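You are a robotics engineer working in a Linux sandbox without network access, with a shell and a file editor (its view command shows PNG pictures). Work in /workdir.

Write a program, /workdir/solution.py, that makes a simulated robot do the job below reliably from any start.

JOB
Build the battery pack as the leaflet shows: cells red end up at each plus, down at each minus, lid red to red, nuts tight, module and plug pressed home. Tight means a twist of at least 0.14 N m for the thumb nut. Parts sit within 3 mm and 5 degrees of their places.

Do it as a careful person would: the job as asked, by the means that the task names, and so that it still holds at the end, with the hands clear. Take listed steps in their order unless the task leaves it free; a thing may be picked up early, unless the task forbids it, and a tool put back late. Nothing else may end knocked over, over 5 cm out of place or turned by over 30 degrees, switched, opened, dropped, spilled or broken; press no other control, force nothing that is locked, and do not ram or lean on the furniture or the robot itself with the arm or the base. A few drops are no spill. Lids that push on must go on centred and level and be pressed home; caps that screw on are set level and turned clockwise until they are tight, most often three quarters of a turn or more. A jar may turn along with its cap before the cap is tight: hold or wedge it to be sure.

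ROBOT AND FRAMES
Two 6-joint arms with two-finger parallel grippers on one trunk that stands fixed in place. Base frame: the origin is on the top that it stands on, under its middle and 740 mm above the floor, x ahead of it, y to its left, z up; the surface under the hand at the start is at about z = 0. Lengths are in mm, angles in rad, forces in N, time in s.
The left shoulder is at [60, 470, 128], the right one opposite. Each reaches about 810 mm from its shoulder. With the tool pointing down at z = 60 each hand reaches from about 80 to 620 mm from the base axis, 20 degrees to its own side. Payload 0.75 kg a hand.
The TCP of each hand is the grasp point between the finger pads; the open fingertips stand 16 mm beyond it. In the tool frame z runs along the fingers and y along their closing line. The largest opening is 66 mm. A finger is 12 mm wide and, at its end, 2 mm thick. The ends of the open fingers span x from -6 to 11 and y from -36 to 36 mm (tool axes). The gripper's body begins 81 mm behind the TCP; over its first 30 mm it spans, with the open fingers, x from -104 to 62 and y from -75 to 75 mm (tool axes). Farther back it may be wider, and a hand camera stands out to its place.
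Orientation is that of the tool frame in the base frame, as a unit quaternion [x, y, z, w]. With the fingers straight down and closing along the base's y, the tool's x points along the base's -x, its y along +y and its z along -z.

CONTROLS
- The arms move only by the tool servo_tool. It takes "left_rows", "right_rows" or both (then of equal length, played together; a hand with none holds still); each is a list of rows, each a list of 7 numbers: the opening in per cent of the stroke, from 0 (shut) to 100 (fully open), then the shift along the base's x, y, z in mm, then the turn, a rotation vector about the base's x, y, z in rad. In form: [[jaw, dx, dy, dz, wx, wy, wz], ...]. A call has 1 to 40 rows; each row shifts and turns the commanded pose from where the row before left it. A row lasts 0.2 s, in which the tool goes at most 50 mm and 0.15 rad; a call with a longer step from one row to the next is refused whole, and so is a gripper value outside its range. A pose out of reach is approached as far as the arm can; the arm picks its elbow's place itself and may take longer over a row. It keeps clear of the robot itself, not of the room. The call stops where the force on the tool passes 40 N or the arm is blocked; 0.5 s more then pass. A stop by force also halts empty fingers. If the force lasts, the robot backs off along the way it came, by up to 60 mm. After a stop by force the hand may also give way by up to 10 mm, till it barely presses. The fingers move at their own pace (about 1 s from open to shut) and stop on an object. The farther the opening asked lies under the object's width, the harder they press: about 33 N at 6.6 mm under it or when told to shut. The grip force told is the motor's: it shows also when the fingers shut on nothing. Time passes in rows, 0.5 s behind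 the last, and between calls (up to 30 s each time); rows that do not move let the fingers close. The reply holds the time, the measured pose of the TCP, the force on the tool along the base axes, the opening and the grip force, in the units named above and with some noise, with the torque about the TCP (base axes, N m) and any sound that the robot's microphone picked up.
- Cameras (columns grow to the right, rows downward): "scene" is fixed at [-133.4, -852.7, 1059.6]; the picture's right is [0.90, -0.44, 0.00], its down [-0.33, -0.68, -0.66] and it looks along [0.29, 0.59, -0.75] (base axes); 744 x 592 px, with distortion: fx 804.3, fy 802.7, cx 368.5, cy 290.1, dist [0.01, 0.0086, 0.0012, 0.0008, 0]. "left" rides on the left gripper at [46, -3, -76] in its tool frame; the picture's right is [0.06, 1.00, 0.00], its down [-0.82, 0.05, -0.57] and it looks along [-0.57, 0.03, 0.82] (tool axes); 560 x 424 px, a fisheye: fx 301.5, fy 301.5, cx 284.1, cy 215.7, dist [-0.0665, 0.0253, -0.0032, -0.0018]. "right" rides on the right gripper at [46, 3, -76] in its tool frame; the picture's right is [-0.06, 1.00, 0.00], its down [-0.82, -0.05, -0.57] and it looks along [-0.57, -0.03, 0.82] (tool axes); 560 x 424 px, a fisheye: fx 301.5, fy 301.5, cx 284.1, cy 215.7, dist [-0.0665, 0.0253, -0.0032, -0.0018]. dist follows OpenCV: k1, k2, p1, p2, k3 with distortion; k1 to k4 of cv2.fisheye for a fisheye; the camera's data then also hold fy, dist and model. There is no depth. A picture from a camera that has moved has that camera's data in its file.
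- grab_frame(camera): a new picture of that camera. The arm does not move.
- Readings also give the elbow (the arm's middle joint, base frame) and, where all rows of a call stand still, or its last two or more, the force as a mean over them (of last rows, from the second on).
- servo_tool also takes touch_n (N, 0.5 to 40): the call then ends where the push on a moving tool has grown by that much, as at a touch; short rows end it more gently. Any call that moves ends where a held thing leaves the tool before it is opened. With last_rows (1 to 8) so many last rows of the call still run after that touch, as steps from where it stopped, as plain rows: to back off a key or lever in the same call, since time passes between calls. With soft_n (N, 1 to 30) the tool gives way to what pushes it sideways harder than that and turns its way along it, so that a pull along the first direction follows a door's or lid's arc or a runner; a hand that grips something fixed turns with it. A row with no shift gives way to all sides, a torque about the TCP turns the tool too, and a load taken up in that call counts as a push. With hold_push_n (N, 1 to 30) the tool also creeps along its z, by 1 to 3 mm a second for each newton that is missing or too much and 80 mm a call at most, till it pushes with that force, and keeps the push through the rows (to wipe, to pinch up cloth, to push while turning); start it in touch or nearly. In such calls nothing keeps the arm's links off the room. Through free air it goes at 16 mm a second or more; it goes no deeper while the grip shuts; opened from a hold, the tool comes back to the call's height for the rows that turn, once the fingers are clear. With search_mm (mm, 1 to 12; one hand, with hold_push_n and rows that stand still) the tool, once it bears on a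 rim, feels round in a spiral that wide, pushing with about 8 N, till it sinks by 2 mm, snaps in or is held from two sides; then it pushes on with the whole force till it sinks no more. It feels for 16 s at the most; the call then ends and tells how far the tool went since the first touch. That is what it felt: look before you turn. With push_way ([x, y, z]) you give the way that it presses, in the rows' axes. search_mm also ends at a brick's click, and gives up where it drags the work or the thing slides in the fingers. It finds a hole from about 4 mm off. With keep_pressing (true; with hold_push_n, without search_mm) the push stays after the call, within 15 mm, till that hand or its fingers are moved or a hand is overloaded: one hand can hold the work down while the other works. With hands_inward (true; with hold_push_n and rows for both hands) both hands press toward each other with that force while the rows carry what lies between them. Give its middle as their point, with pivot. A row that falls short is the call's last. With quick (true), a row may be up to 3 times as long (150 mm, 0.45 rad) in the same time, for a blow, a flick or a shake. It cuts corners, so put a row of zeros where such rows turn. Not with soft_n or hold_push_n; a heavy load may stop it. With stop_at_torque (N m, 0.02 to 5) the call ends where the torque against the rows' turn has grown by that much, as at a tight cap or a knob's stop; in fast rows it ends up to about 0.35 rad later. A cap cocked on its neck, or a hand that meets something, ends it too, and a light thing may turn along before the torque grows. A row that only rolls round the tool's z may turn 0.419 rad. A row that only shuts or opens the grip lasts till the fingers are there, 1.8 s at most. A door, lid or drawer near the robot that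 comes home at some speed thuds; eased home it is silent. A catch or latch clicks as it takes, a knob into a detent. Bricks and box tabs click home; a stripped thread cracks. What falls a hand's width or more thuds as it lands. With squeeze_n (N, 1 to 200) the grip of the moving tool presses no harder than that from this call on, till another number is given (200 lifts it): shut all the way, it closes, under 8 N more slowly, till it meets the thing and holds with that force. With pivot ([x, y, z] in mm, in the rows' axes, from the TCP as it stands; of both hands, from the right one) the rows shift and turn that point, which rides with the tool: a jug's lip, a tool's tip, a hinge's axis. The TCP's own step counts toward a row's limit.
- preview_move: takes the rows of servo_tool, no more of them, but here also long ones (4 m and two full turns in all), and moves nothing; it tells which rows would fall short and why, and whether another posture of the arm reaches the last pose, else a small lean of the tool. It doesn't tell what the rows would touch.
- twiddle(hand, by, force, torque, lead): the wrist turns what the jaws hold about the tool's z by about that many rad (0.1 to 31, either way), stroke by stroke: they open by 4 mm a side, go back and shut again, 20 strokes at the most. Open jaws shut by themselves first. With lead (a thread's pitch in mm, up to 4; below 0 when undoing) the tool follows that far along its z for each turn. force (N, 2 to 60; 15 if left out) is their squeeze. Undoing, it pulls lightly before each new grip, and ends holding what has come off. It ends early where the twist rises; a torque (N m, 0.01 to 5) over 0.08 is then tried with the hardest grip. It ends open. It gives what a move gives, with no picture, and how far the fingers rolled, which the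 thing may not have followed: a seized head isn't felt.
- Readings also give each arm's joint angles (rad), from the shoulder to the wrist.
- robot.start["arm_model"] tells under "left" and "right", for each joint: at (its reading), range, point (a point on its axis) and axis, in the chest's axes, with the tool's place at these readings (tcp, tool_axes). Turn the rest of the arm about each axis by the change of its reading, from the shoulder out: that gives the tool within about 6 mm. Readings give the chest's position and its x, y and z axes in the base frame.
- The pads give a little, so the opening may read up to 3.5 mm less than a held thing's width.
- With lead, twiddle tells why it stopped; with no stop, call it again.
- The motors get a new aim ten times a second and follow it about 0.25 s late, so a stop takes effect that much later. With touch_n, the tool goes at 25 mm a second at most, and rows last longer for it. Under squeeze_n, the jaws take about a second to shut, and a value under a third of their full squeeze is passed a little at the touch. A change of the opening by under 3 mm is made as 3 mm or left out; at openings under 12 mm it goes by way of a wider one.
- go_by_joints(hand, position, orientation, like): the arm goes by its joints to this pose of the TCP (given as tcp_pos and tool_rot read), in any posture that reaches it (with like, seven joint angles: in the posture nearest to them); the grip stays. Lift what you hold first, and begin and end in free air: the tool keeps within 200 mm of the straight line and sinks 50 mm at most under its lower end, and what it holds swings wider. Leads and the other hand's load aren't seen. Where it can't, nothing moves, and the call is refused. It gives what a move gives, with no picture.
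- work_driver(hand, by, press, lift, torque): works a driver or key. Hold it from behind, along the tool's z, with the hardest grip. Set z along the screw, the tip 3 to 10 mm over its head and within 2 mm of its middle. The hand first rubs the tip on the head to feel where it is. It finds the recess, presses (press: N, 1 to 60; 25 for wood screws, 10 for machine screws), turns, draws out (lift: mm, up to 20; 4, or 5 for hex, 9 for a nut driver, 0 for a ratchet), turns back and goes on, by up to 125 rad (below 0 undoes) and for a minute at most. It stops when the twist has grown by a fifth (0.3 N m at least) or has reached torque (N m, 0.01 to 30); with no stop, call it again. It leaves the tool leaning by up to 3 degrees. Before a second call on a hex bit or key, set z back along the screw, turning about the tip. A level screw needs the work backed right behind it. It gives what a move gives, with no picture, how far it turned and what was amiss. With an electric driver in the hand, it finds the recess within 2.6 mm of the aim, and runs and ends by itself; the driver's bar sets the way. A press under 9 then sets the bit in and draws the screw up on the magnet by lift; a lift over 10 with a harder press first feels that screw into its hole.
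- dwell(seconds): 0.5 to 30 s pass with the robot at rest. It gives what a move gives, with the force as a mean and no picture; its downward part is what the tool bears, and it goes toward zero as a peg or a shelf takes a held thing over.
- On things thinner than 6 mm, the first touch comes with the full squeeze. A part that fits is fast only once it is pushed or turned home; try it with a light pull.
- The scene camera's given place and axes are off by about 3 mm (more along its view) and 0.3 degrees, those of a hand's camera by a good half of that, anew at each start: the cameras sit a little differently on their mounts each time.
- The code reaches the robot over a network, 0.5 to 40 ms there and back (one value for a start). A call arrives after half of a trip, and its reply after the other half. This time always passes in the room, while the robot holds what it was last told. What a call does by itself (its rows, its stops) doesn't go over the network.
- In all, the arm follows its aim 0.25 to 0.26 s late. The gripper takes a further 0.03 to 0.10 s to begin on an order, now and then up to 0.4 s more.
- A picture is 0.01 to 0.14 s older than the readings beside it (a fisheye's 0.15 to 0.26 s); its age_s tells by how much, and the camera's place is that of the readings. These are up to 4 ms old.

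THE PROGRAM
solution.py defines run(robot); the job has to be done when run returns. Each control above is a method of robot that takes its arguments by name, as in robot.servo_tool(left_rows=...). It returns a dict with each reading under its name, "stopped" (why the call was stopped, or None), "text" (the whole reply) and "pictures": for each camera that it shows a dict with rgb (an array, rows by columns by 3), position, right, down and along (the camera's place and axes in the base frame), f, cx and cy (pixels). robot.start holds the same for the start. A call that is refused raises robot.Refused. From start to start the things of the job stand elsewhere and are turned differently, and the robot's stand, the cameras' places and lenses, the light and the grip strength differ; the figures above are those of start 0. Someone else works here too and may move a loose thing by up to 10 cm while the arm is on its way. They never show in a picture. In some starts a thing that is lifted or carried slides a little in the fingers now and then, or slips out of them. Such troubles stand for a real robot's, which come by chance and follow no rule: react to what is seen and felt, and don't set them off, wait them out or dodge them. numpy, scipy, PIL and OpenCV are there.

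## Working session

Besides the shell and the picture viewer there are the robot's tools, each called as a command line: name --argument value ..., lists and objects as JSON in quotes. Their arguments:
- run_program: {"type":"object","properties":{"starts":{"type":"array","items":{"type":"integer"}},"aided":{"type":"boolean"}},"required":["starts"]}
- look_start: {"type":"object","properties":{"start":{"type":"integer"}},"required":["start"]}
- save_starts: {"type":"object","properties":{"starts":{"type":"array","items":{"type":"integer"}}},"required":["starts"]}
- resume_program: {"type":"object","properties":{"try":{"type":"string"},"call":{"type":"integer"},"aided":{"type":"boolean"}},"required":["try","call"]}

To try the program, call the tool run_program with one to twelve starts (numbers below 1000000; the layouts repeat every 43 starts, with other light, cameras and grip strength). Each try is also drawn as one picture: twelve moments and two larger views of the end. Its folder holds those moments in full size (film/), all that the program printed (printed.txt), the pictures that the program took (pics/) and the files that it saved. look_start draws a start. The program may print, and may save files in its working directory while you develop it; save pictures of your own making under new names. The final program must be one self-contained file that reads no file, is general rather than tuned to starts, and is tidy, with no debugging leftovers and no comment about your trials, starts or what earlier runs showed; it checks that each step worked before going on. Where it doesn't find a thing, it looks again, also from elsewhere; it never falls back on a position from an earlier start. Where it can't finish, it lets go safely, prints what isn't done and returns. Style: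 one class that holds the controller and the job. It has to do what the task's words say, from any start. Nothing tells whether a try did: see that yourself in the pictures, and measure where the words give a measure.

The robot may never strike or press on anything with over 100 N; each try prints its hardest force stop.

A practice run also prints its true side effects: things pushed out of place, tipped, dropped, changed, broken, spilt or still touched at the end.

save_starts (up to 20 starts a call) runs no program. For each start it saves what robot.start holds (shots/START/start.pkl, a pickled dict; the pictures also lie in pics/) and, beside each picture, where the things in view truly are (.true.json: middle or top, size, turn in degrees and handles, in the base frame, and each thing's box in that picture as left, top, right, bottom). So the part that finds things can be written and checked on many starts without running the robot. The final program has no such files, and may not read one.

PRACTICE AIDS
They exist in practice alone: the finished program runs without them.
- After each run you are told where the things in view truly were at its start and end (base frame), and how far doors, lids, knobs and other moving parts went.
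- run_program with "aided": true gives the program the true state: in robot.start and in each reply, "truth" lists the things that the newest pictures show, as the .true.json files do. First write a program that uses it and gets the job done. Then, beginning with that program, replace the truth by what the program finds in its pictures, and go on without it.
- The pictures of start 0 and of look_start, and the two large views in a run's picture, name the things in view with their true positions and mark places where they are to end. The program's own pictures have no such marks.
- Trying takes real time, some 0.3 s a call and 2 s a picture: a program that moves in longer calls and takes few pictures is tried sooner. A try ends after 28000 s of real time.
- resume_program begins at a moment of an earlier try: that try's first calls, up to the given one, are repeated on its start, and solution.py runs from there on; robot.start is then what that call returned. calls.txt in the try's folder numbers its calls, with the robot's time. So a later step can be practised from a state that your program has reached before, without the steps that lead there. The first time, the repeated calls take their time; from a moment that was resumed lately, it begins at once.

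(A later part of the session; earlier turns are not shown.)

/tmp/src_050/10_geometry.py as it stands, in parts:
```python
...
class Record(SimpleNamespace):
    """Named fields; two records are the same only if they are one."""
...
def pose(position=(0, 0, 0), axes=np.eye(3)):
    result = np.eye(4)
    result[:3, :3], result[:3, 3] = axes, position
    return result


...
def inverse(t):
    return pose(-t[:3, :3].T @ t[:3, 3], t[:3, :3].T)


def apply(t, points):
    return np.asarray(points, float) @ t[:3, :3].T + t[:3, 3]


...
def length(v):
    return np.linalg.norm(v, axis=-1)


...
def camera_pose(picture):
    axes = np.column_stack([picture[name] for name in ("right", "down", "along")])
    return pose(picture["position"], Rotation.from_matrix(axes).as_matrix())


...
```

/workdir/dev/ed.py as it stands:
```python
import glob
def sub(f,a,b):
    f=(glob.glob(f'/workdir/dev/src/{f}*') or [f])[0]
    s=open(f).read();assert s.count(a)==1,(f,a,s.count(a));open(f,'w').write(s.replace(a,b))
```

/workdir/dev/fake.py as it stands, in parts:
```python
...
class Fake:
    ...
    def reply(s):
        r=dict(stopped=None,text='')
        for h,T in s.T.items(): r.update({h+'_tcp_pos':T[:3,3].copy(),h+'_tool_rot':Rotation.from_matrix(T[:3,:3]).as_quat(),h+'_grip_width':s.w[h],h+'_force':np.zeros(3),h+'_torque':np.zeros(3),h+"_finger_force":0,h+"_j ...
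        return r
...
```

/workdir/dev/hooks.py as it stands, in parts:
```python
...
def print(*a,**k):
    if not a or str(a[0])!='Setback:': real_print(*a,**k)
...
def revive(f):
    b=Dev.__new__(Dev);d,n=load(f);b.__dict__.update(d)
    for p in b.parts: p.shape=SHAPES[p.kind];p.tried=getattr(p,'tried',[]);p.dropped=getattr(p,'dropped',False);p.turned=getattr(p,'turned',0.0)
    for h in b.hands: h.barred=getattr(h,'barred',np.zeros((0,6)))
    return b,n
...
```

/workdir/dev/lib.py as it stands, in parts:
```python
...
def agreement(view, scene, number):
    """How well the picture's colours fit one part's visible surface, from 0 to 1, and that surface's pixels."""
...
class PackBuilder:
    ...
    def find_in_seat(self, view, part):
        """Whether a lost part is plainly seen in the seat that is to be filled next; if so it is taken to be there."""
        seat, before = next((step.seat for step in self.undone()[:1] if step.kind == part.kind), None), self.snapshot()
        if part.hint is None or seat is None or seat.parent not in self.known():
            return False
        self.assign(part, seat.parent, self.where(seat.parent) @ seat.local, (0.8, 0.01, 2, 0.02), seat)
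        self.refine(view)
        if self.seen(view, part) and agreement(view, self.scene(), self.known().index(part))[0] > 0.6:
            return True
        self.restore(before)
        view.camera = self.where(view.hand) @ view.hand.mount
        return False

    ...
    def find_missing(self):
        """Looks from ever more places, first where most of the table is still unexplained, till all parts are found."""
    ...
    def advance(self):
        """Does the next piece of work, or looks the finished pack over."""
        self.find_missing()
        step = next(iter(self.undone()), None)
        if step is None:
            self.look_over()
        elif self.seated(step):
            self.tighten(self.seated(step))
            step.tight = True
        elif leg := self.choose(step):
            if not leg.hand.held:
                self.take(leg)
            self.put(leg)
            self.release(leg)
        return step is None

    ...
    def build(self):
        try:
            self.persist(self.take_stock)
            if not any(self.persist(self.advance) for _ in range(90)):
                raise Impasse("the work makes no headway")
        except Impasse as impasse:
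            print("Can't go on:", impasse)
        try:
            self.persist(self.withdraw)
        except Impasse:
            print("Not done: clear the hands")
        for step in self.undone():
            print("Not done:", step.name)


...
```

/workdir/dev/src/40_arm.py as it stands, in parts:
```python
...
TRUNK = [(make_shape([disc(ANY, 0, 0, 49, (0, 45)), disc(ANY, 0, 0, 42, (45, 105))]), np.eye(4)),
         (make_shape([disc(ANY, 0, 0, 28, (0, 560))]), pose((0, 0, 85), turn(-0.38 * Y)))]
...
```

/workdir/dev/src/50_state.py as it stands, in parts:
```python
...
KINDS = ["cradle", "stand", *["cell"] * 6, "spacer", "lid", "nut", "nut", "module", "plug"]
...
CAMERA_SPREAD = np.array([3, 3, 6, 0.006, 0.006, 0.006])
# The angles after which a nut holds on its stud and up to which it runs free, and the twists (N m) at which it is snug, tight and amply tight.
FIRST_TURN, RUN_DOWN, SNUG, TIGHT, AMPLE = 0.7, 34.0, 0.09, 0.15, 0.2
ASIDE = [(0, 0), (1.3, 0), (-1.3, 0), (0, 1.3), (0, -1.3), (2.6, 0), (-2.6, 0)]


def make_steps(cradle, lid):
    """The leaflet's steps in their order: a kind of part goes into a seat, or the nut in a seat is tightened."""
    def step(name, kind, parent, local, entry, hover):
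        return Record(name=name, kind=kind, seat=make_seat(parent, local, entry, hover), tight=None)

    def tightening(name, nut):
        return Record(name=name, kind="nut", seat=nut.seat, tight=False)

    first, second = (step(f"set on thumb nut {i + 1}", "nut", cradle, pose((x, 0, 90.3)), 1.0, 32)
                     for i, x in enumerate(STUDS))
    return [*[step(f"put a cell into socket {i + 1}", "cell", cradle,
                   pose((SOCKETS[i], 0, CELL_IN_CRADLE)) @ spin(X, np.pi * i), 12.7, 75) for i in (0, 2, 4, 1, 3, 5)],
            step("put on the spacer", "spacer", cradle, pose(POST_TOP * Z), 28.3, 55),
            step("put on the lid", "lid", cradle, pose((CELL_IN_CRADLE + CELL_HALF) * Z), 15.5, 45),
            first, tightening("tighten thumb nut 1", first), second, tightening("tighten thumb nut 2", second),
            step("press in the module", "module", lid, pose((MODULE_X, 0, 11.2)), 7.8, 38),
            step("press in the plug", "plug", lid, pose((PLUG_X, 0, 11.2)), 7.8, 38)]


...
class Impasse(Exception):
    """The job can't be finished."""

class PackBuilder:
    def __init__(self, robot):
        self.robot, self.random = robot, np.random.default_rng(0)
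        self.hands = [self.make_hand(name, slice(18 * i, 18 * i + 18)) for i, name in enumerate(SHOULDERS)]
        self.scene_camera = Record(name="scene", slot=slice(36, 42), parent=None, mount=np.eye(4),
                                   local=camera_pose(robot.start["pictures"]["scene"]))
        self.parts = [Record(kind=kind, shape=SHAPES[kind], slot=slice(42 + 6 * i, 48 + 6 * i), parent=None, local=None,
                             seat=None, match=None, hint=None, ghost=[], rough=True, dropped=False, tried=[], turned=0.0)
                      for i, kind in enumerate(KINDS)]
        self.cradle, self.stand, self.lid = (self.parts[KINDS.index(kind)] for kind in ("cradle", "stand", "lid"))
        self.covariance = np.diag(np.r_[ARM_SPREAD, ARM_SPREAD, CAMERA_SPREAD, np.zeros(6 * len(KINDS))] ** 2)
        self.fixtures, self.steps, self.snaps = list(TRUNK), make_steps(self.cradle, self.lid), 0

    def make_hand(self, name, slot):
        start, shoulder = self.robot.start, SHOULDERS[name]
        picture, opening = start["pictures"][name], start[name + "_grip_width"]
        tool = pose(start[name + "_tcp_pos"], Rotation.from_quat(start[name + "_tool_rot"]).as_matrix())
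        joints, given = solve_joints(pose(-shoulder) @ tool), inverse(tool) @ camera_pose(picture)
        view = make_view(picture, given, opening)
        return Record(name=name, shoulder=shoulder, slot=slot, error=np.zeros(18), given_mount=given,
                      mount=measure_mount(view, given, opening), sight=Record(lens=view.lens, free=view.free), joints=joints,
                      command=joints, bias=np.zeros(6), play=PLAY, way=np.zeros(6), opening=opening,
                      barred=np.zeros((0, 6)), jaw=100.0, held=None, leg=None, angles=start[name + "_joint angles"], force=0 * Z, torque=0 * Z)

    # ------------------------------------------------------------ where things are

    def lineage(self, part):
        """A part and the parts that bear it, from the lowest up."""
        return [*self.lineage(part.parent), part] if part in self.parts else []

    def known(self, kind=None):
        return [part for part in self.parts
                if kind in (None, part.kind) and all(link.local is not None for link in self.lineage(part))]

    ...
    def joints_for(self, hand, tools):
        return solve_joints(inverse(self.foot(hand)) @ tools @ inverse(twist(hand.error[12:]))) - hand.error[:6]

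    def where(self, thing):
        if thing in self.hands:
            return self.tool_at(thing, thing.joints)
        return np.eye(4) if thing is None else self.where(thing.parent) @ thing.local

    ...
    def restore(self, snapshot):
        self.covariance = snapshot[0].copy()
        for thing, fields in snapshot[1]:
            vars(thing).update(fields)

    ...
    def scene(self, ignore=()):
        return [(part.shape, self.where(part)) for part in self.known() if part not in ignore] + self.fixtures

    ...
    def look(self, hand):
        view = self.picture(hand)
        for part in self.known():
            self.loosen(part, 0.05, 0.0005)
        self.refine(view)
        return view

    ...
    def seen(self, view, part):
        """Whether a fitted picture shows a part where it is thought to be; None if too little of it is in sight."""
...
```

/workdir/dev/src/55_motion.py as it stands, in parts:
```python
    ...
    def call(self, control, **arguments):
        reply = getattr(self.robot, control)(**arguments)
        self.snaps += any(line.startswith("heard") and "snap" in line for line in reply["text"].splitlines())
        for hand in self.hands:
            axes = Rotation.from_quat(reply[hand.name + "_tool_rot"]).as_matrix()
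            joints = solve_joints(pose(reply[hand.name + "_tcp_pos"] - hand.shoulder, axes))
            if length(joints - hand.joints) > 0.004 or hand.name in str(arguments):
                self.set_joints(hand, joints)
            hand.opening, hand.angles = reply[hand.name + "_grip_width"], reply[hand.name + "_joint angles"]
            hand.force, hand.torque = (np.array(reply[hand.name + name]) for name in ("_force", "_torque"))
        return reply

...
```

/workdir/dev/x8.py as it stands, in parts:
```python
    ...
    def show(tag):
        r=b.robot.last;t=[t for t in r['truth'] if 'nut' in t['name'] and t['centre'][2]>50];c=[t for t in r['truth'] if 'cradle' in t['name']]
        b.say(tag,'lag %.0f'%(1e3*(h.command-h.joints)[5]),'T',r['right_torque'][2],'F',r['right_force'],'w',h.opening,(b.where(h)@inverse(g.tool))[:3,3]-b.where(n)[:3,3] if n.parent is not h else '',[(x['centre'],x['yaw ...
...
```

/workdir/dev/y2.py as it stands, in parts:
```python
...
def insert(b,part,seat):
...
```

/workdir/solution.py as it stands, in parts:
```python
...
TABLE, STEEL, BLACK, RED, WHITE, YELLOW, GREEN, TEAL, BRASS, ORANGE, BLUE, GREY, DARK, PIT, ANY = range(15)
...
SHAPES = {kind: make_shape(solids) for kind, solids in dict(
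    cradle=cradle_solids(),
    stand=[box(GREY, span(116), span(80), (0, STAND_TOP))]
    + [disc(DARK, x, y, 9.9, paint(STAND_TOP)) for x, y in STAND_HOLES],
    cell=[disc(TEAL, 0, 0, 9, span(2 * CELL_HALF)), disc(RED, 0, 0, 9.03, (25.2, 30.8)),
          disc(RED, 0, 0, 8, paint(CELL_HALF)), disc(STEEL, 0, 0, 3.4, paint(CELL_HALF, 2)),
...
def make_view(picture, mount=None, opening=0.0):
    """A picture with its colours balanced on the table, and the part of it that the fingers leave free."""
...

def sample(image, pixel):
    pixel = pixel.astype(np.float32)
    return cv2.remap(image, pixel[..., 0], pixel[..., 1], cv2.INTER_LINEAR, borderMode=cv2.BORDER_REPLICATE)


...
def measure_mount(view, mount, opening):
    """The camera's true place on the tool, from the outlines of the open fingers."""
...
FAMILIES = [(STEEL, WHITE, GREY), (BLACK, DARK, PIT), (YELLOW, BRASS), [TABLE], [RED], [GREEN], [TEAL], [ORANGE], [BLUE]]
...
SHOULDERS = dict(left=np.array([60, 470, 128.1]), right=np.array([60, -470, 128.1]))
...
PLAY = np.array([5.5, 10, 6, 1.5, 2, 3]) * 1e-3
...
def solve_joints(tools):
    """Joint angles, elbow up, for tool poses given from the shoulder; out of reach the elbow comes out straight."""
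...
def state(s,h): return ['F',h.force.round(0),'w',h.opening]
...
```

View /workdir/dev/m1.png

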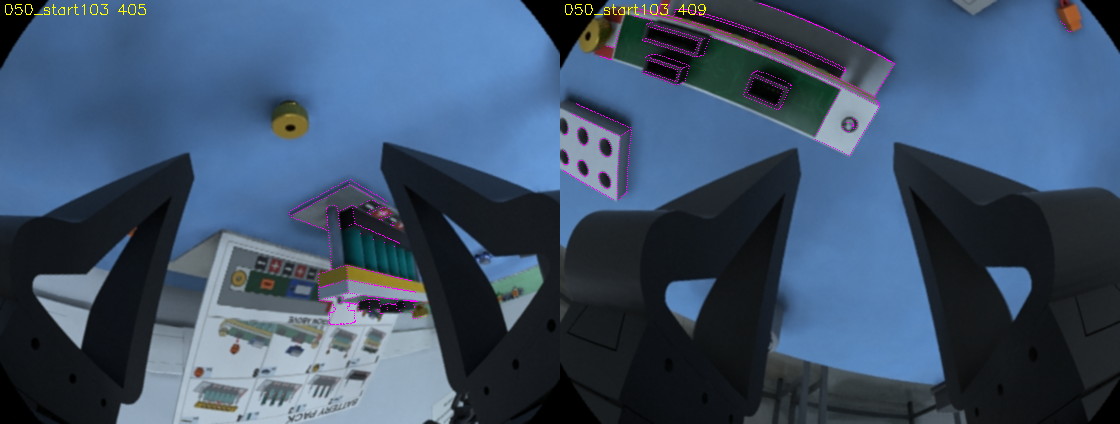

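```bash
cd /workdir/dev; export OMP_NUM_THREADS=1; cat > /tmp/e.py <<'E'
import sys;sys.path.insert(0,'/workdir/dev')
from ed import sub
sub('65','''        if self.seen(view, part) and agreement(view, self.scene(), self.known().index(part))[0] > 0.6:
            return True
        self.restore(before)
        view.camera = self.where(view.hand) @ view.hand.mount
''','''        fit, _ = agreement(view, self.scene(), self.known().index(part))
        if self.seen(view, part) and part.match > 0.5 and fit > 0.6:
            return True
        self.restore(before)
        view.camera = self.where(view.hand) @ view.hand.mount
''')
sub('55','''        self.snaps += any(''','''        self.clock = reply["clock"]
        self.snaps += any(''')
sub('50','''self.fixtures, self.steps, self.snaps = list(TRUNK), make_steps(self.cradle, self.lid), 0''','''self.fixtures, self.steps, self.snaps, self.clock = list(TRUNK), make_steps(self.cradle, self.lid), 0, 0.0''')
sub('50','''# The angles after which a nut holds on its stud and up to which it runs free, and the twists (N m) at which it is snug, tight and amply tight.
FIRST_TURN, RUN_DOWN, SNUG, TIGHT, AMPLE = 0.7, 34.0, 0.09, 0.15, 0.2
ASIDE = [(0, 0), (1.3, 0), (-1.3, 0), (0, 1.3), (0, -1.3), (2.6, 0), (-2.6, 0)]
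''','''# The angles after which a nut holds on its stud, and up to which it runs free.
FIRST_TURN, RUN_DOWN = 0.7, 34.0
# The twists (N m, beyond the wrist's own friction) at which a nut is snug, tight and amply tight.
SNUG, TIGHT, AMPLE = 0.09, 0.15, 0.2
# The offsets at which a part that catches on its seat is tried again.
ASIDE = [(0, 0), (1.3, 0), (-1.3, 0), (0, 1.3), (0, -1.3), (2.6, 0), (-2.6, 0)]
# The seconds after which the job is given up.
TIME_LIMIT = 4500
''')
sub('70','''        self.find_missing()
        step = next(''','''        if self.clock > TIME_LIMIT:
            raise Impasse("the work takes too long")
        self.find_missing()
        step = next(''')
sub('70','''        except Impasse as impasse:
            print("Can't go on:", impasse)''','''        except Exception as trouble:
            print("Can't go on:", repr(trouble))''')
s=open('/workdir/dev/hooks.py').read()
s=s.replace("b.__dict__.update(d)\n","b.clock=0;b.__dict__.update(d)\n")
open('/workdir/dev/hooks.py','w').write(s)
E
python /tmp/e.py; ./build.sh y1.py; grep -n clock fake.py; cd /tmp && timeout 500 python /workdir/dev/fake.py 4 | tail -5; tail -3 /tmp/log.txt | cut -c1-150; cd /workdir/dev; cat src/35_detect.py; awk 'length>120{print FILENAME": "FNR": "length}' src/*.py
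```

```text
ck = reply["clock"]
                 ~~~~~^^^^^^^^^
KeyError: 'clock'

2 setbacks; real 0 s


# ---------------------------------------------------------------- finding parts by their colours

WORK_LOW, WORK_HIGH = np.array([[-100, -600], [640, 600]])
FAMILIES = [(STEEL, WHITE, GREY), (BLACK, DARK, PIT), (YELLOW, BRASS), [TABLE], [RED], [GREEN], [TEAL], [ORANGE], [BLUE]]
LEAFLET = make_shape([box(ANY, span(430), (-3, 100), (0, 303))])
LEAFLET_LEAN = spin(X, -0.47)


def on_table(place):
    return pose((*place[:2], 0), turn(place[2] * Z))


def in_work_area(points):
    return ((points[..., :2] > WORK_LOW) & (points[..., :2] < WORK_HIGH)).all(-1)


def grouped(groups, weights):
    """A pattern: groups of points, each of one colour."""
    sizes = [len(points) for _, points in groups]
    return Record(point=np.concatenate([points for _, points in groups]), weight=np.divide(weights, sum(weights)),
                  colour=np.repeat([colour for colour, _ in groups], sizes),
                  mean=np.repeat(np.eye(len(sizes)) / sizes, sizes, 0))


def make_pattern(scene, eye, margin):
    """What an eye sees of a thing that stands at the origin, and of the table just round it."""
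    shape, where = scene[0]
    ahead, radius, size = apply(where, shape.middle) - eye, shape.radius + margin + 6, 100
    across = unit(np.cross(ahead, (1, 0.618, 0)))
    grid = np.linspace(-radius, radius, size)
    way = unit(ahead + grid[:, None, None] * across + grid[:, None] * unit(np.cross(ahead, across))).reshape(-1, 3)
    distance, colour, _, number = cast(scene, pose(eye), way)
    hit, step = number >= 0, grid[1] - grid[0]
    height = np.median(eye[2] + way[hit, 2] * distance[hit]) / 2
    points = eye + way * np.where(hit, distance, (height - eye[2]) / way[:, 2].clip(None, -0.01))[:, None]
    out = step * cv2.distanceTransform((~hit).astype(np.uint8).reshape(size, size), cv2.DIST_L2, 5).ravel()
    groups, weights = [], []
    for own in np.setdiff1d(colour[hit], ANY):
        inside = np.flatnonzero(cv2.erode((colour == own).astype(np.uint8).reshape(size, size), np.ones((2, 2))))
        if len(inside) > (0.2 if own in (BLACK, DARK, PIT) else 0.02) * hit.sum():
            groups.append((own, points[inside[np.linspace(0, len(inside) - 1, 10 + int(len(inside) ** 0.5)).astype(int)]]))
            weights.append(len(inside) ** 0.35)
    ring = np.flatnonzero((out > margin) & (out < margin + max(2, step)))
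    return grouped([*groups, (TABLE, points[ring[::1 + len(ring) // 70]])], [*weights, 0.6 * sum(weights)])


def pattern_scores(view, maps, pattern, places):
    """For each place (x, y and turn), how well all the pattern's colours are met, from 0 to 1."""
    flat = (pattern.point[:, 0] + 1j * pattern.point[:, 1]) * np.exp(1j * places[:, 2:])
    points = np.stack([flat.real + places[:, :1], flat.imag + places[:, 1:2], flat.real * 0 + pattern.point[:, 2]], -1)
    like = maps[(pattern.colour, *pixels_of(view, points))]
    return (np.exp(np.log(like @ pattern.mean + 0.1) @ pattern.weight) - 0.1) * in_work_area(places)


def climb(view, maps, pattern, places, spreads, random):
    """Improves each of these places by random steps of falling size."""
    radius = length(pattern.point[:, :2]).mean()
    for spread in spreads:
        steps = random.standard_normal((len(places), 40 + 300 // len(places), 3))
        steps[:, 0] = 0
        tries = places[:, None] + spread * steps * [1, 1, 0.7 / radius]
        scores = pattern_scores(view, maps, pattern, tries.reshape(-1, 3)).reshape(len(places), -1)
        places = tries[np.arange(len(places)), scores.argmax(1)]
    return places, scores.max(1)


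def distinct(places, scores, apart, count):
    """The best places, leaving out those that lie near a better one."""
    kept, places = [], places[np.argsort(-scores)]
    while len(places) and len(kept) < count:
        kept.append(places[0])
        places = places[length(places[:, :2] - places[0, :2]) > apart]
    return np.array(kept)


def seed_places(view, maps, pattern, random):
    """Random places at which a point of a pattern meets a pixel of its colour."""
    seeds, eye = [np.zeros((1, 3))], view.camera[:3, 3]
    for colour in np.setdiff1d(pattern.colour, TABLE):
        pixels, own = np.argwhere(maps[colour] > 0.5)[:, ::-1], pattern.point[pattern.colour == colour]
        if len(pixels) > 5:
            way = rays(view.lens, random.choice(pixels, 6000)) @ view.camera[:3, :3].T
            point, yaw = random.choice(own, 6000), random.uniform(-np.pi, np.pi, 6000)
            met = eye + way * ((point[:, 2] - eye[2]) / way[:, 2].clip(None, -0.01))[:, None]
            flat = (point[:, 0] + 1j * point[:, 1]) * np.exp(1j * yaw)
            seeds.append(np.c_[met[:, 0] - flat.real, met[:, 1] - flat.imag, yaw][in_work_area(met)][:1000])
    return np.concatenate(seeds)


def colour_maps(view, scene):
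    """How like each colour every pixel is; where fingers or known things are, no colour counts for or against."""
    if view.maps is None:
        feature = features(view.rgb)
        view.maps = np.array([likeness(feature, colour) for colour in range(ANY)])
        best = view.maps.max(0)
        for family in map(list, FAMILIES):
            view.maps[family] = np.minimum(3 * view.maps[family], 1) * (view.maps[family].max(0) / best) ** 4
    height, width = view.free.shape
    pixel = np.moveaxis(np.mgrid[1:height:3, 1:width:3][::-1], 0, -1)
    taken = cast(scene, view.camera, rays(view.lens, pixel.reshape(-1, 2)))[3].reshape(pixel.shape[:2]) >= 0
    taken = cv2.resize(cv2.dilate(taken.astype(np.uint8), np.ones((3, 3))), (width, height)) > 0
    maps = np.where(view.free & ~taken, view.maps, np.float32(0.1))
    maps[TABLE][taken | ~view.free] = 0.6
    return maps


def pixels_of(view, points):
    """Rows and columns at which points of the base frame are seen; points out of sight fall on the border."""
    x, y = np.moveaxis(project(view.lens, apply(inverse(view.camera), points)).round().astype(int), -1, 0)
    return y.clip(0, view.free.shape[0] - 1), x.clip(0, view.free.shape[1] - 1)


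def detect(view, maps, scene, random):
    """The best score and place of a thing that is given as it stands at the origin."""
    def improved(place, spreads):
        eye = apply(inverse(on_table(place)), view.camera[:3, 3])
        seen = make_pattern(scene, eye, 0.8 + 1.5 * length(eye) / view.lens.f[0])
        (place,), (score,) = climb(view, maps, seen, place[None], spreads, random)
        return score, place

    pattern, radius = make_pattern(scene, 3000 * Z, 10), scene[0][0].radius
    places = seed_places(view, maps, pattern, random)
    places = distinct(places, pattern_scores(view, maps, pattern, places), radius / 4, 30)
    places, scores = climb(view, maps, pattern, places, radius / np.array([4, 6, 10, 16]), random)
    if scores.max() < 0.2:
        return 0.0, places[0]
    good = scores > 0.7 * scores.max()
    found = [improved(place + [0, 0, turned], radius / np.array([3, 5, 10]))
             for place in distinct(places[good], scores[good], radius, 3) for turned in np.arange(8) * np.pi / 4]
    for count, spreads in ((5, (4, 3, 2)), (3, (2, 1, 0.5))):
        found = [improved(place, spreads) for _, place in sorted(found, key=lambda pair: -pair[0])[:count]]
    return max(found, key=lambda pair: pair[0])


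def detect_leaflet(view, maps, random):
    """The leaflet stands ahead and faces the robot; its white margins and the table round its foot give its place."""
    def line(start, end, lean=LEAFLET_LEAN):
        return apply(lean, np.linspace(start, end, 16))

    pattern = grouped([(WHITE, line((-205, 0, 5), (205, 0, 5))), (TABLE, line((-215, -6, 0), (215, -6, 0), np.eye(4))),
                       (WHITE, np.concatenate([line((x, 0, 5), (x, 0, 250)) for x in (-205, 205)])),
                       (TABLE, np.concatenate([line((x, 0, 0), (x, 0, 70)) for x in (-217, 217)])),
                       (WHITE, np.concatenate([line((-195, 0, z), (195, 0, z)) for z in (30, 80, 130, 200)])),
                       (TABLE, line((-215, -30, 0), (215, -30, 0), np.eye(4)))], [1, 1, 1, 1, 2, 1])
    maps = np.maximum(maps, 0.5 * maps[[BLACK, DARK, PIT]].max(0))
    places = random.uniform((250, -350, -1.95), (560, 350, -1.2), (40000, 3))
    scores = np.concatenate([pattern_scores(view, maps, pattern, some) for some in np.split(places, 20)])
    places, scores = climb(view, maps, pattern, distinct(places, scores, 15, 30), (20, 14, 10, 7, 5, 3, 2), random)
    scores *= abs(places[:, 2] + np.pi / 2) < 0.45
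    return scores.max(), places[scores.argmax()]


def without_arms(view, other):
    """Fills in what the dark arms hide in a fixed camera's picture from another one."""
    dark = [cv2.blur(colour_maps(some, [])[[BLACK, DARK, PIT]].max(0), (9, 9)) for some in (view, other)]
    view.rgb, view.maps = np.where((dark[0] > dark[1] + 0.3)[..., None], other.rgb, view.rgb), None
    return view


def cell_in_stand(hole, red_up):
    return pose((*hole, CELL_IN_STAND)) @ spin(X, 0 if red_up else np.pi)


def read_stand(view, scene, stand, holes, random):
    """The poses in the stand of the cells that are plainly seen in these holes."""
    maps = np.concatenate([colour_maps(view, []), [0.5 * view.free]])
    options = {hole: [[], [cell_in_stand(hole, True)], [cell_in_stand(hole, False)]] for hole in holes}
    chosen, sure = {hole: options[hole][2] for hole in holes}, {}
    for hole in holes * 2:
        points = np.r_[random.uniform((-6, -6, 26), (6, 6, 33), (150, 3)), random.uniform(-6, (6, 6, 26), (80, 3))]
        points = apply(stand, points + (*hole, CELL_IN_STAND))
        way, scores = unit(apply(inverse(view.camera), points)), []
        for chosen[hole] in options[hole]:
            cells = [(SHAPES["cell"], stand @ local) for some in chosen.values() for local in some]
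            scores.append(maps[(cast(scene + cells, view.camera, way)[1], *pixels_of(view, points))].mean())
        _, second, best = np.argsort(scores)
        chosen[hole], sure[hole] = options[hole][best], scores[best] > max(0.6, scores[second] + 0.12)
    return [local for hole in holes if sure[hole] for local in chosen[hole]]
src/35_detect.py: 6: 121
src/35_detect.py: 43: 123
src/45_grasps.py: 28: 123
src/50_state.py: 58: 121
src/50_state.py: 71: 125
src/50_state.py: 73: 143
src/50_state.py: 139: 126
src/50_state.py: 193: 126
src/60_plan.py: 12: 126
src/60_plan.py: 14: 122
src/60_plan.py: 133: 121
src/65_find.py: 87: 124
src/65_find.py: 104: 122
src/65_find.py: 146: 121
src/70_skills.py: 26: 122tail: cannot open '/tmp/log.txt' for reading: No such file or directory
```

```bash
cd /workdir/dev; export OMP_NUM_THREADS=1; cat fake.py | head -40; for f in src/*.py; do awk -v f=$f 'length>120{print f":"FNR": "$0}' $f; done
```

```text
# kinematic stand-in for the robot: for crash tests only
import sys,os,pickle,json,importlib.util,numpy as np
from scipy.spatial.transform import Rotation
def load_solution(path='/workdir/solution.py'):
    sp=importlib.util.spec_from_file_location('solution',path);m=importlib.util.module_from_spec(sp);sys.modules['solution']=m;sp.loader.exec_module(m);return m
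def shot(s):
    d=pickle.load(open(f'/workdir/shots/{s}/start.pkl','rb'));th={}
    for c in ['scene','left','right']:
        f=f'/workdir/shots/{s}/pics/000_{c}.true.json'
        if os.path.exists(f):
            for t in json.load(open(f))['things']: th[(t['name'],tuple(t['centre']))]=t
    d['truth']=list(th.values());return d
class Fake:
    class Refused(Exception): pass
    def __init__(s,n,m):
        s.start=shot(n);s.m=m;s.T={h:m.pose(s.start[h+'_tcp_pos'],Rotation.from_quat(s.start[h+'_tool_rot']).as_matrix()) for h in('left','right')};s.w={h:66.1 for h in s.T}
        s.M={h:m.inverse(s.T[h])@m.camera_pose(s.start['pictures'][h]) for h in s.T};s.rows=0
    def reply(s):
        r=dict(stopped=None,text='')
        for h,T in s.T.items(): r.update({h+'_tcp_pos':T[:3,3].copy(),h+'_tool_rot':Rotation.from_matrix(T[:3,:3]).as_quat(),h+'_grip_width':s.w[h],h+'_force':np.zeros(3),h+'_torque':np.zeros(3),h+"_finger_force":0,h+"_joint angles":[0]*7})
        return r
    def servo_tool(s,**k):
        for h in s.T:
            for r in k.get(h+'_rows',[]):
                assert np.linalg.norm(r[1:4])<=50 and np.linalg.norm(r[4:])<=.15,r
                s.T[h]=s.m.pose(s.T[h][:3,3]+r[1:4],s.m.turn(r[4:])@s.T[h][:3,:3]);s.w[h]=r[0]*.661;s.rows+=1
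        return s.reply()
    def go_by_joints(s,hand,position,orientation,like):
        s.T[hand]=s.m.pose(position,Rotation.from_quat(orientation).as_matrix());return s.reply()
    def preview_move(s,**k): return dict(text='')
    def grab_frame(s,camera):
        p=dict(s.start['pictures'][camera])
        if camera!='scene':
            C=s.T[camera]@s.M[camera];p.update(position=C[:3,3],right=C[:3,0],down=C[:3,1],along=C[:3,2])
        return dict(pictures={camera:p},truth=[],text='')
if __name__=='__main__':
    os.makedirs('/tmp/fake',exist_ok=True);os.chdir('/tmp/fake');m=load_solution();m.run(Fake(int(sys.argv[1]),m))
src/35_detect.py:6: FAMILIES = [(STEEL, WHITE, GREY), (BLACK, DARK, PIT), (YELLOW, BRASS), [TABLE], [RED], [GREEN], [TEAL], [ORANGE], [BLUE]]
src/35_detect.py:43:             groups.append((own, points[inside[np.linspace(0, len(inside) - 1, 10 + int(len(inside) ** 0.5)).astype(int)]]))
src/45_grasps.py:28:                        cost + 0.3 * (min(abs(lean), 180 - abs(lean)) / 45) ** 2) for closing in closings for lean in leans]
src/50_state.py:58:                              seat=None, match=None, hint=None, ghost=[], rough=True, dropped=False, tried=[], turned=0.0)
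src/50_state.py:71:                       mount=measure_mount(view, given, opening), sight=Record(lens=view.lens, free=view.free), joints=joints,
src/50_state.py:73:                       barred=np.zeros((0, 6)), jaw=100.0, held=None, leg=None, angles=start[name + "_joint angles"], force=0 * Z, torque=0 * Z)
src/50_state.py:139:         return self.covariance.copy(), [(thing, dict(vars(thing))) for thing in (*self.hands, *self.parts, self.scene_camera)]
src/50_state.py:193:         parts = [part for part in self.known() if length(self.where(part)[:3, 3] - view.camera[:3, 3]) < 2.3 * view.lens.f[0]]
src/60_plan.py:12:         for shape, where in self.scene(ignore) + [thing for part in self.parts if part not in ignore for thing in part.ghost]:
src/60_plan.py:14:             near = length(np.maximum(abs(local - shape.middle) - (shape.high - shape.middle), 0)) - radii < least[:, None]
src/60_plan.py:133:         """The first leg of the easiest way to a seat: hand, grasp, the part's equals at both ends, and where it ends."""
src/65_find.py:87:         missing, stand = [part for part in self.parts if part.kind == "cell" and part.local is None], self.where(self.stand)
src/65_find.py:104:             costs = (length(self.joints_for(hand, tools) - hand.joints) / 3 + 8 * (1 + tools[:, 2, 2]) - 6 * shown.mean(1)
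src/65_find.py:146:             unseen *= 1 - 0.95 * bare[pixels_of(view, grid)] * (length(grid - view.camera[:3, 3]) < 2.3 * view.lens.f[0])
src/70_skills.py:26:         """Nudges a point of the tool till it is this near to a place along the table; gives the distance that is left."""
```

```bash
cd /workdir/dev; export OMP_NUM_THREADS=1; sed -i "s/r=dict(stopped=None,text='')/r=dict(stopped=None,text='',clock=s.rows*.2)/" fake.py; cat > /tmp/e.py <<'E'
import sys;sys.path.insert(0,'/workdir/dev')
from ed import sub
sub('35','''FAMILIES = [(STEEL, WHITE, GREY), (BLACK, DARK, PIT), (YELLOW, BRASS), [TABLE], [RED], [GREEN], [TEAL], [ORANGE], [BLUE]]''',
'''FAMILIES = [[STEEL, WHITE, GREY], [BLACK, DARK, PIT], [YELLOW, BRASS],
            [TABLE], [RED], [GREEN], [TEAL], [ORANGE], [BLUE]]''')
sub('35','for family in map(list, FAMILIES):','for family in FAMILIES:')
sub('35','''            groups.append((own, points[inside[np.linspace(0, len(inside) - 1, 10 + int(len(inside) ** 0.5)).astype(int)]]))''',
'''            few = np.linspace(0, len(inside) - 1, 10 + int(len(inside) ** 0.5)).astype(int)
            groups.append((own, points[inside[few]]))''')
sub('45','''/ 45) ** 2) for closing in closings for lean in leans]''','''/ 45) ** 2)
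            for closing in closings for lean in leans]''')
sub('50','''        self.parts = [Record(kind=kind, shape=SHAPES[kind], slot=slice(42 + 6 * i, 48 + 6 * i), parent=None, local=None,
                             seat=None, match=None, hint=None, ghost=[], rough=True, dropped=False, tried=[], turned=0.0)
                      for i, kind in enumerate(KINDS)]
''','''        self.parts = [make_part(kind, slice(42 + 6 * i, 48 + 6 * i)) for i, kind in enumerate(KINDS)]
''')
sub('50','''def make_steps(cradle, lid):''','''def make_part(kind, slot):
    """What is known of a part; slot is its share of the filter's state.

    It lies at the pose local in its parent (a part, a hand or the table), in a seat or not. A rough place needs a
    nearer look. While the part is lost, local is None, hint tells where to look and ghost keeps its last place clear.
    """
    return Record(kind=kind, shape=SHAPES[kind], slot=slot, parent=None, local=None, seat=None, rough=True,
                  match=None, hint=None, ghost=[], dropped=False, tried=[], turned=0.0)


def make_hand(start, name, slot):
    """What is known of an arm and its camera; slot is its share of the filter's state.

    The joints trail their command by their droop, a bias, and their play against the way that they last went.
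    """
    picture, opening = start["pictures"][name], start[name + "_grip_width"]
    tool = pose(start[name + "_tcp_pos"], Rotation.from_quat(start[name + "_tool_rot"]).as_matrix())
    joints, given = solve_joints(pose(-SHOULDERS[name]) @ tool), inverse(tool) @ camera_pose(picture)
    view = make_view(picture, given, opening)
    return Record(name=name, shoulder=SHOULDERS[name], slot=slot, error=np.zeros(18), given_mount=given,
                  mount=measure_mount(view, given, opening), sight=Record(lens=view.lens, free=view.free),
                  joints=joints, command=joints, bias=np.zeros(6), play=PLAY, way=np.zeros(6), barred=np.zeros((0, 6)),
                  angles=start[name + "_joint angles"], force=0 * Z, torque=0 * Z, opening=opening, jaw=100.0,
                  held=None, leg=None, match=0.0)


def make_steps(cradle, lid):''')
s=open('/workdir/dev/src/50_state.py').read()
a=s.index('    def make_hand(self');b=s.index('    # ------------------------------------------------------------ where things are')
open('/workdir/dev/src/50_state.py','w').write(s[:a]+s[b:])
sub('50','''[self.make_hand(name, slice''','''[make_hand(robot.start, name, slice''')
sub('50','''class PackBuilder:
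''','''class PackBuilder:
    """The controller and the job."""

''')
sub('50','''        return self.covariance.copy(), [(thing, dict(vars(thing))) for thing in (*self.hands, *self.parts, self.scene_camera)]''',
'''        things = (*self.hands, *self.parts, self.scene_camera)
        return self.covariance.copy(), [(thing, dict(vars(thing))) for thing in things]''')
sub('50','''        parts = [part for part in self.known() if length(self.where(part)[:3, 3] - view.camera[:3, 3]) < 2.3 * view.lens.f[0]]''',
'''        parts = [part for part in self.known() if in_range(view, self.where(part)[:3, 3])]''')
sub('30','''def sample(image, pixel):''','''def in_range(view, points):
    """Whether points are near enough to a camera for the parts' details to show."""
    return length(points - view.camera[:3, 3]) < 2.3 * view.lens.f[0]


def sample(image, pixel):''')
sub('65','''(length(grid - view.camera[:3, 3]) < 2.3 * view.lens.f[0])''','''in_range(view, grid)''')
sub('60','''        for shape, where in self.scene(ignore) + [thing for part in self.parts if part not in ignore for thing in part.ghost]:
            local = apply(inverse(where), centres)
            near = length(np.maximum(abs(local - shape.middle) - (shape.high - shape.middle), 0)) - radii < least[:, None]
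''','''        ghosts = [thing for part in self.parts if part not in ignore for thing in part.ghost]
        for shape, where in self.scene(ignore) + ghosts:
            local = apply(inverse(where), centres)
            near = length(local - local.clip(shape.low, shape.high)) - radii < least[:, None]
''')
sub('60','''"""The first leg of the easiest way to a seat: hand, grasp, the part's equals at both ends, and where it ends."""''',
'''"""The first leg of the easiest way to a seat: hand, grasp, the part's equals at both ends, where it ends."""''')
sub('65','''        missing, stand = [part for part in self.parts if part.kind == "cell" and part.local is None], self.where(self.stand)
''','''        missing = [part for part in self.parts if part.kind == "cell" and part.local is None]
        stand = self.where(self.stand)
''')
sub('65','''            costs = (length(self.joints_for(hand, tools) - hand.joints) / 3 + 8 * (1 + tools[:, 2, 2]) - 6 * shown.mean(1)
                     + 5 * bool(hand.held)''','''            costs = (length(self.joints_for(hand, tools) - hand.joints) / 3 + 8 * (1 + tools[:, 2, 2])
                     - 6 * shown.mean(1) + 5 * bool(hand.held)''')
sub('70','''"""Nudges a point of the tool till it is this near to a place along the table; gives the distance that is left."""''',
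'''"""Nudges a point of the tool till it is this near to a place along the table; gives the distance left."""''')
import glob,re
for f in sorted(glob.glob('/workdir/dev/src/*.py')):
    s=open(f).read();s=re.sub(r'\n{4,}','\n\n\n',s).strip('\n')+'\n'
    if not f.endswith('10_geometry.py'): s=('\n' if s.startswith('    ') else '\n\n')+s
    open(f,'w').write(s)
E
python /tmp/e.py; ./build.sh final; awk 'length>120{print FNR": "$0}' ../solution.py; python -m pyflakes ../solution.py 2>&1 | head; python -m pycodestyle --max-line-length=120 ../solution.py 2>&1 | head; python - <<'E'
import ast,re,collections
s=open('/workdir/solution.py').read();t=ast.parse(s);words=collections.Counter(re.findall(r'\w+',s))
names=[n.name for n in ast.walk(t) if isinstance(n,(ast.FunctionDef,ast.ClassDef))]+[m.id for n in t.body if isinstance(n,ast.Assign) for g in n.targets for m in ast.walk(g) if isinstance(m,ast.Name)]
print('unused',[n for n in names if words[n]<2])
for f in ast.walk(t):
    if isinstance(f,ast.FunctionDef):
        st={m.id for m in ast.walk(f) if isinstance(m,ast.Name) and isinstance(m.ctx,ast.Store)}|{a.arg for a in f.args.args}
        ld={m.id for m in ast.walk(f) if isinstance(m,ast.Name) and isinstance(m.ctx,ast.Load)}
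        if st-ld-{'_'}: print(f.name,st-ld-{'_'})
kw={k.arg for n in ast.walk(t) if isinstance(n,ast.Call) and getattr(n.func,'id','')=='Record' for k in n.keywords if k.arg}
at={n.attr for n in ast.walk(t) if isinstance(n,ast.Attribute) and isinstance(n.ctx,ast.Load)}
print('fields never read',kw-at)
E
./build.sh y1.py; cd /tmp && timeout 500 python /workdir/dev/fake.py 4 | tail -5; grep -c . /tmp/fake/log.txt; grep SETBACK /tmp/fake/log.txt | cut -c1-100 | head
```

```text
python3.13: No module named pyflakes
python3.13: No module named pycodestyle
unused ['run', '__init__']
carried_balls {'self'}
holds {'self'}
fields never read set()
919
195 SETBACK the cell is not where it was
262 SETBACK the cell is not where it was
309 SETBACK the cell is not where it was
317 SETBACK the cell is not where it was
332 SETBACK the cell is not where it was
```

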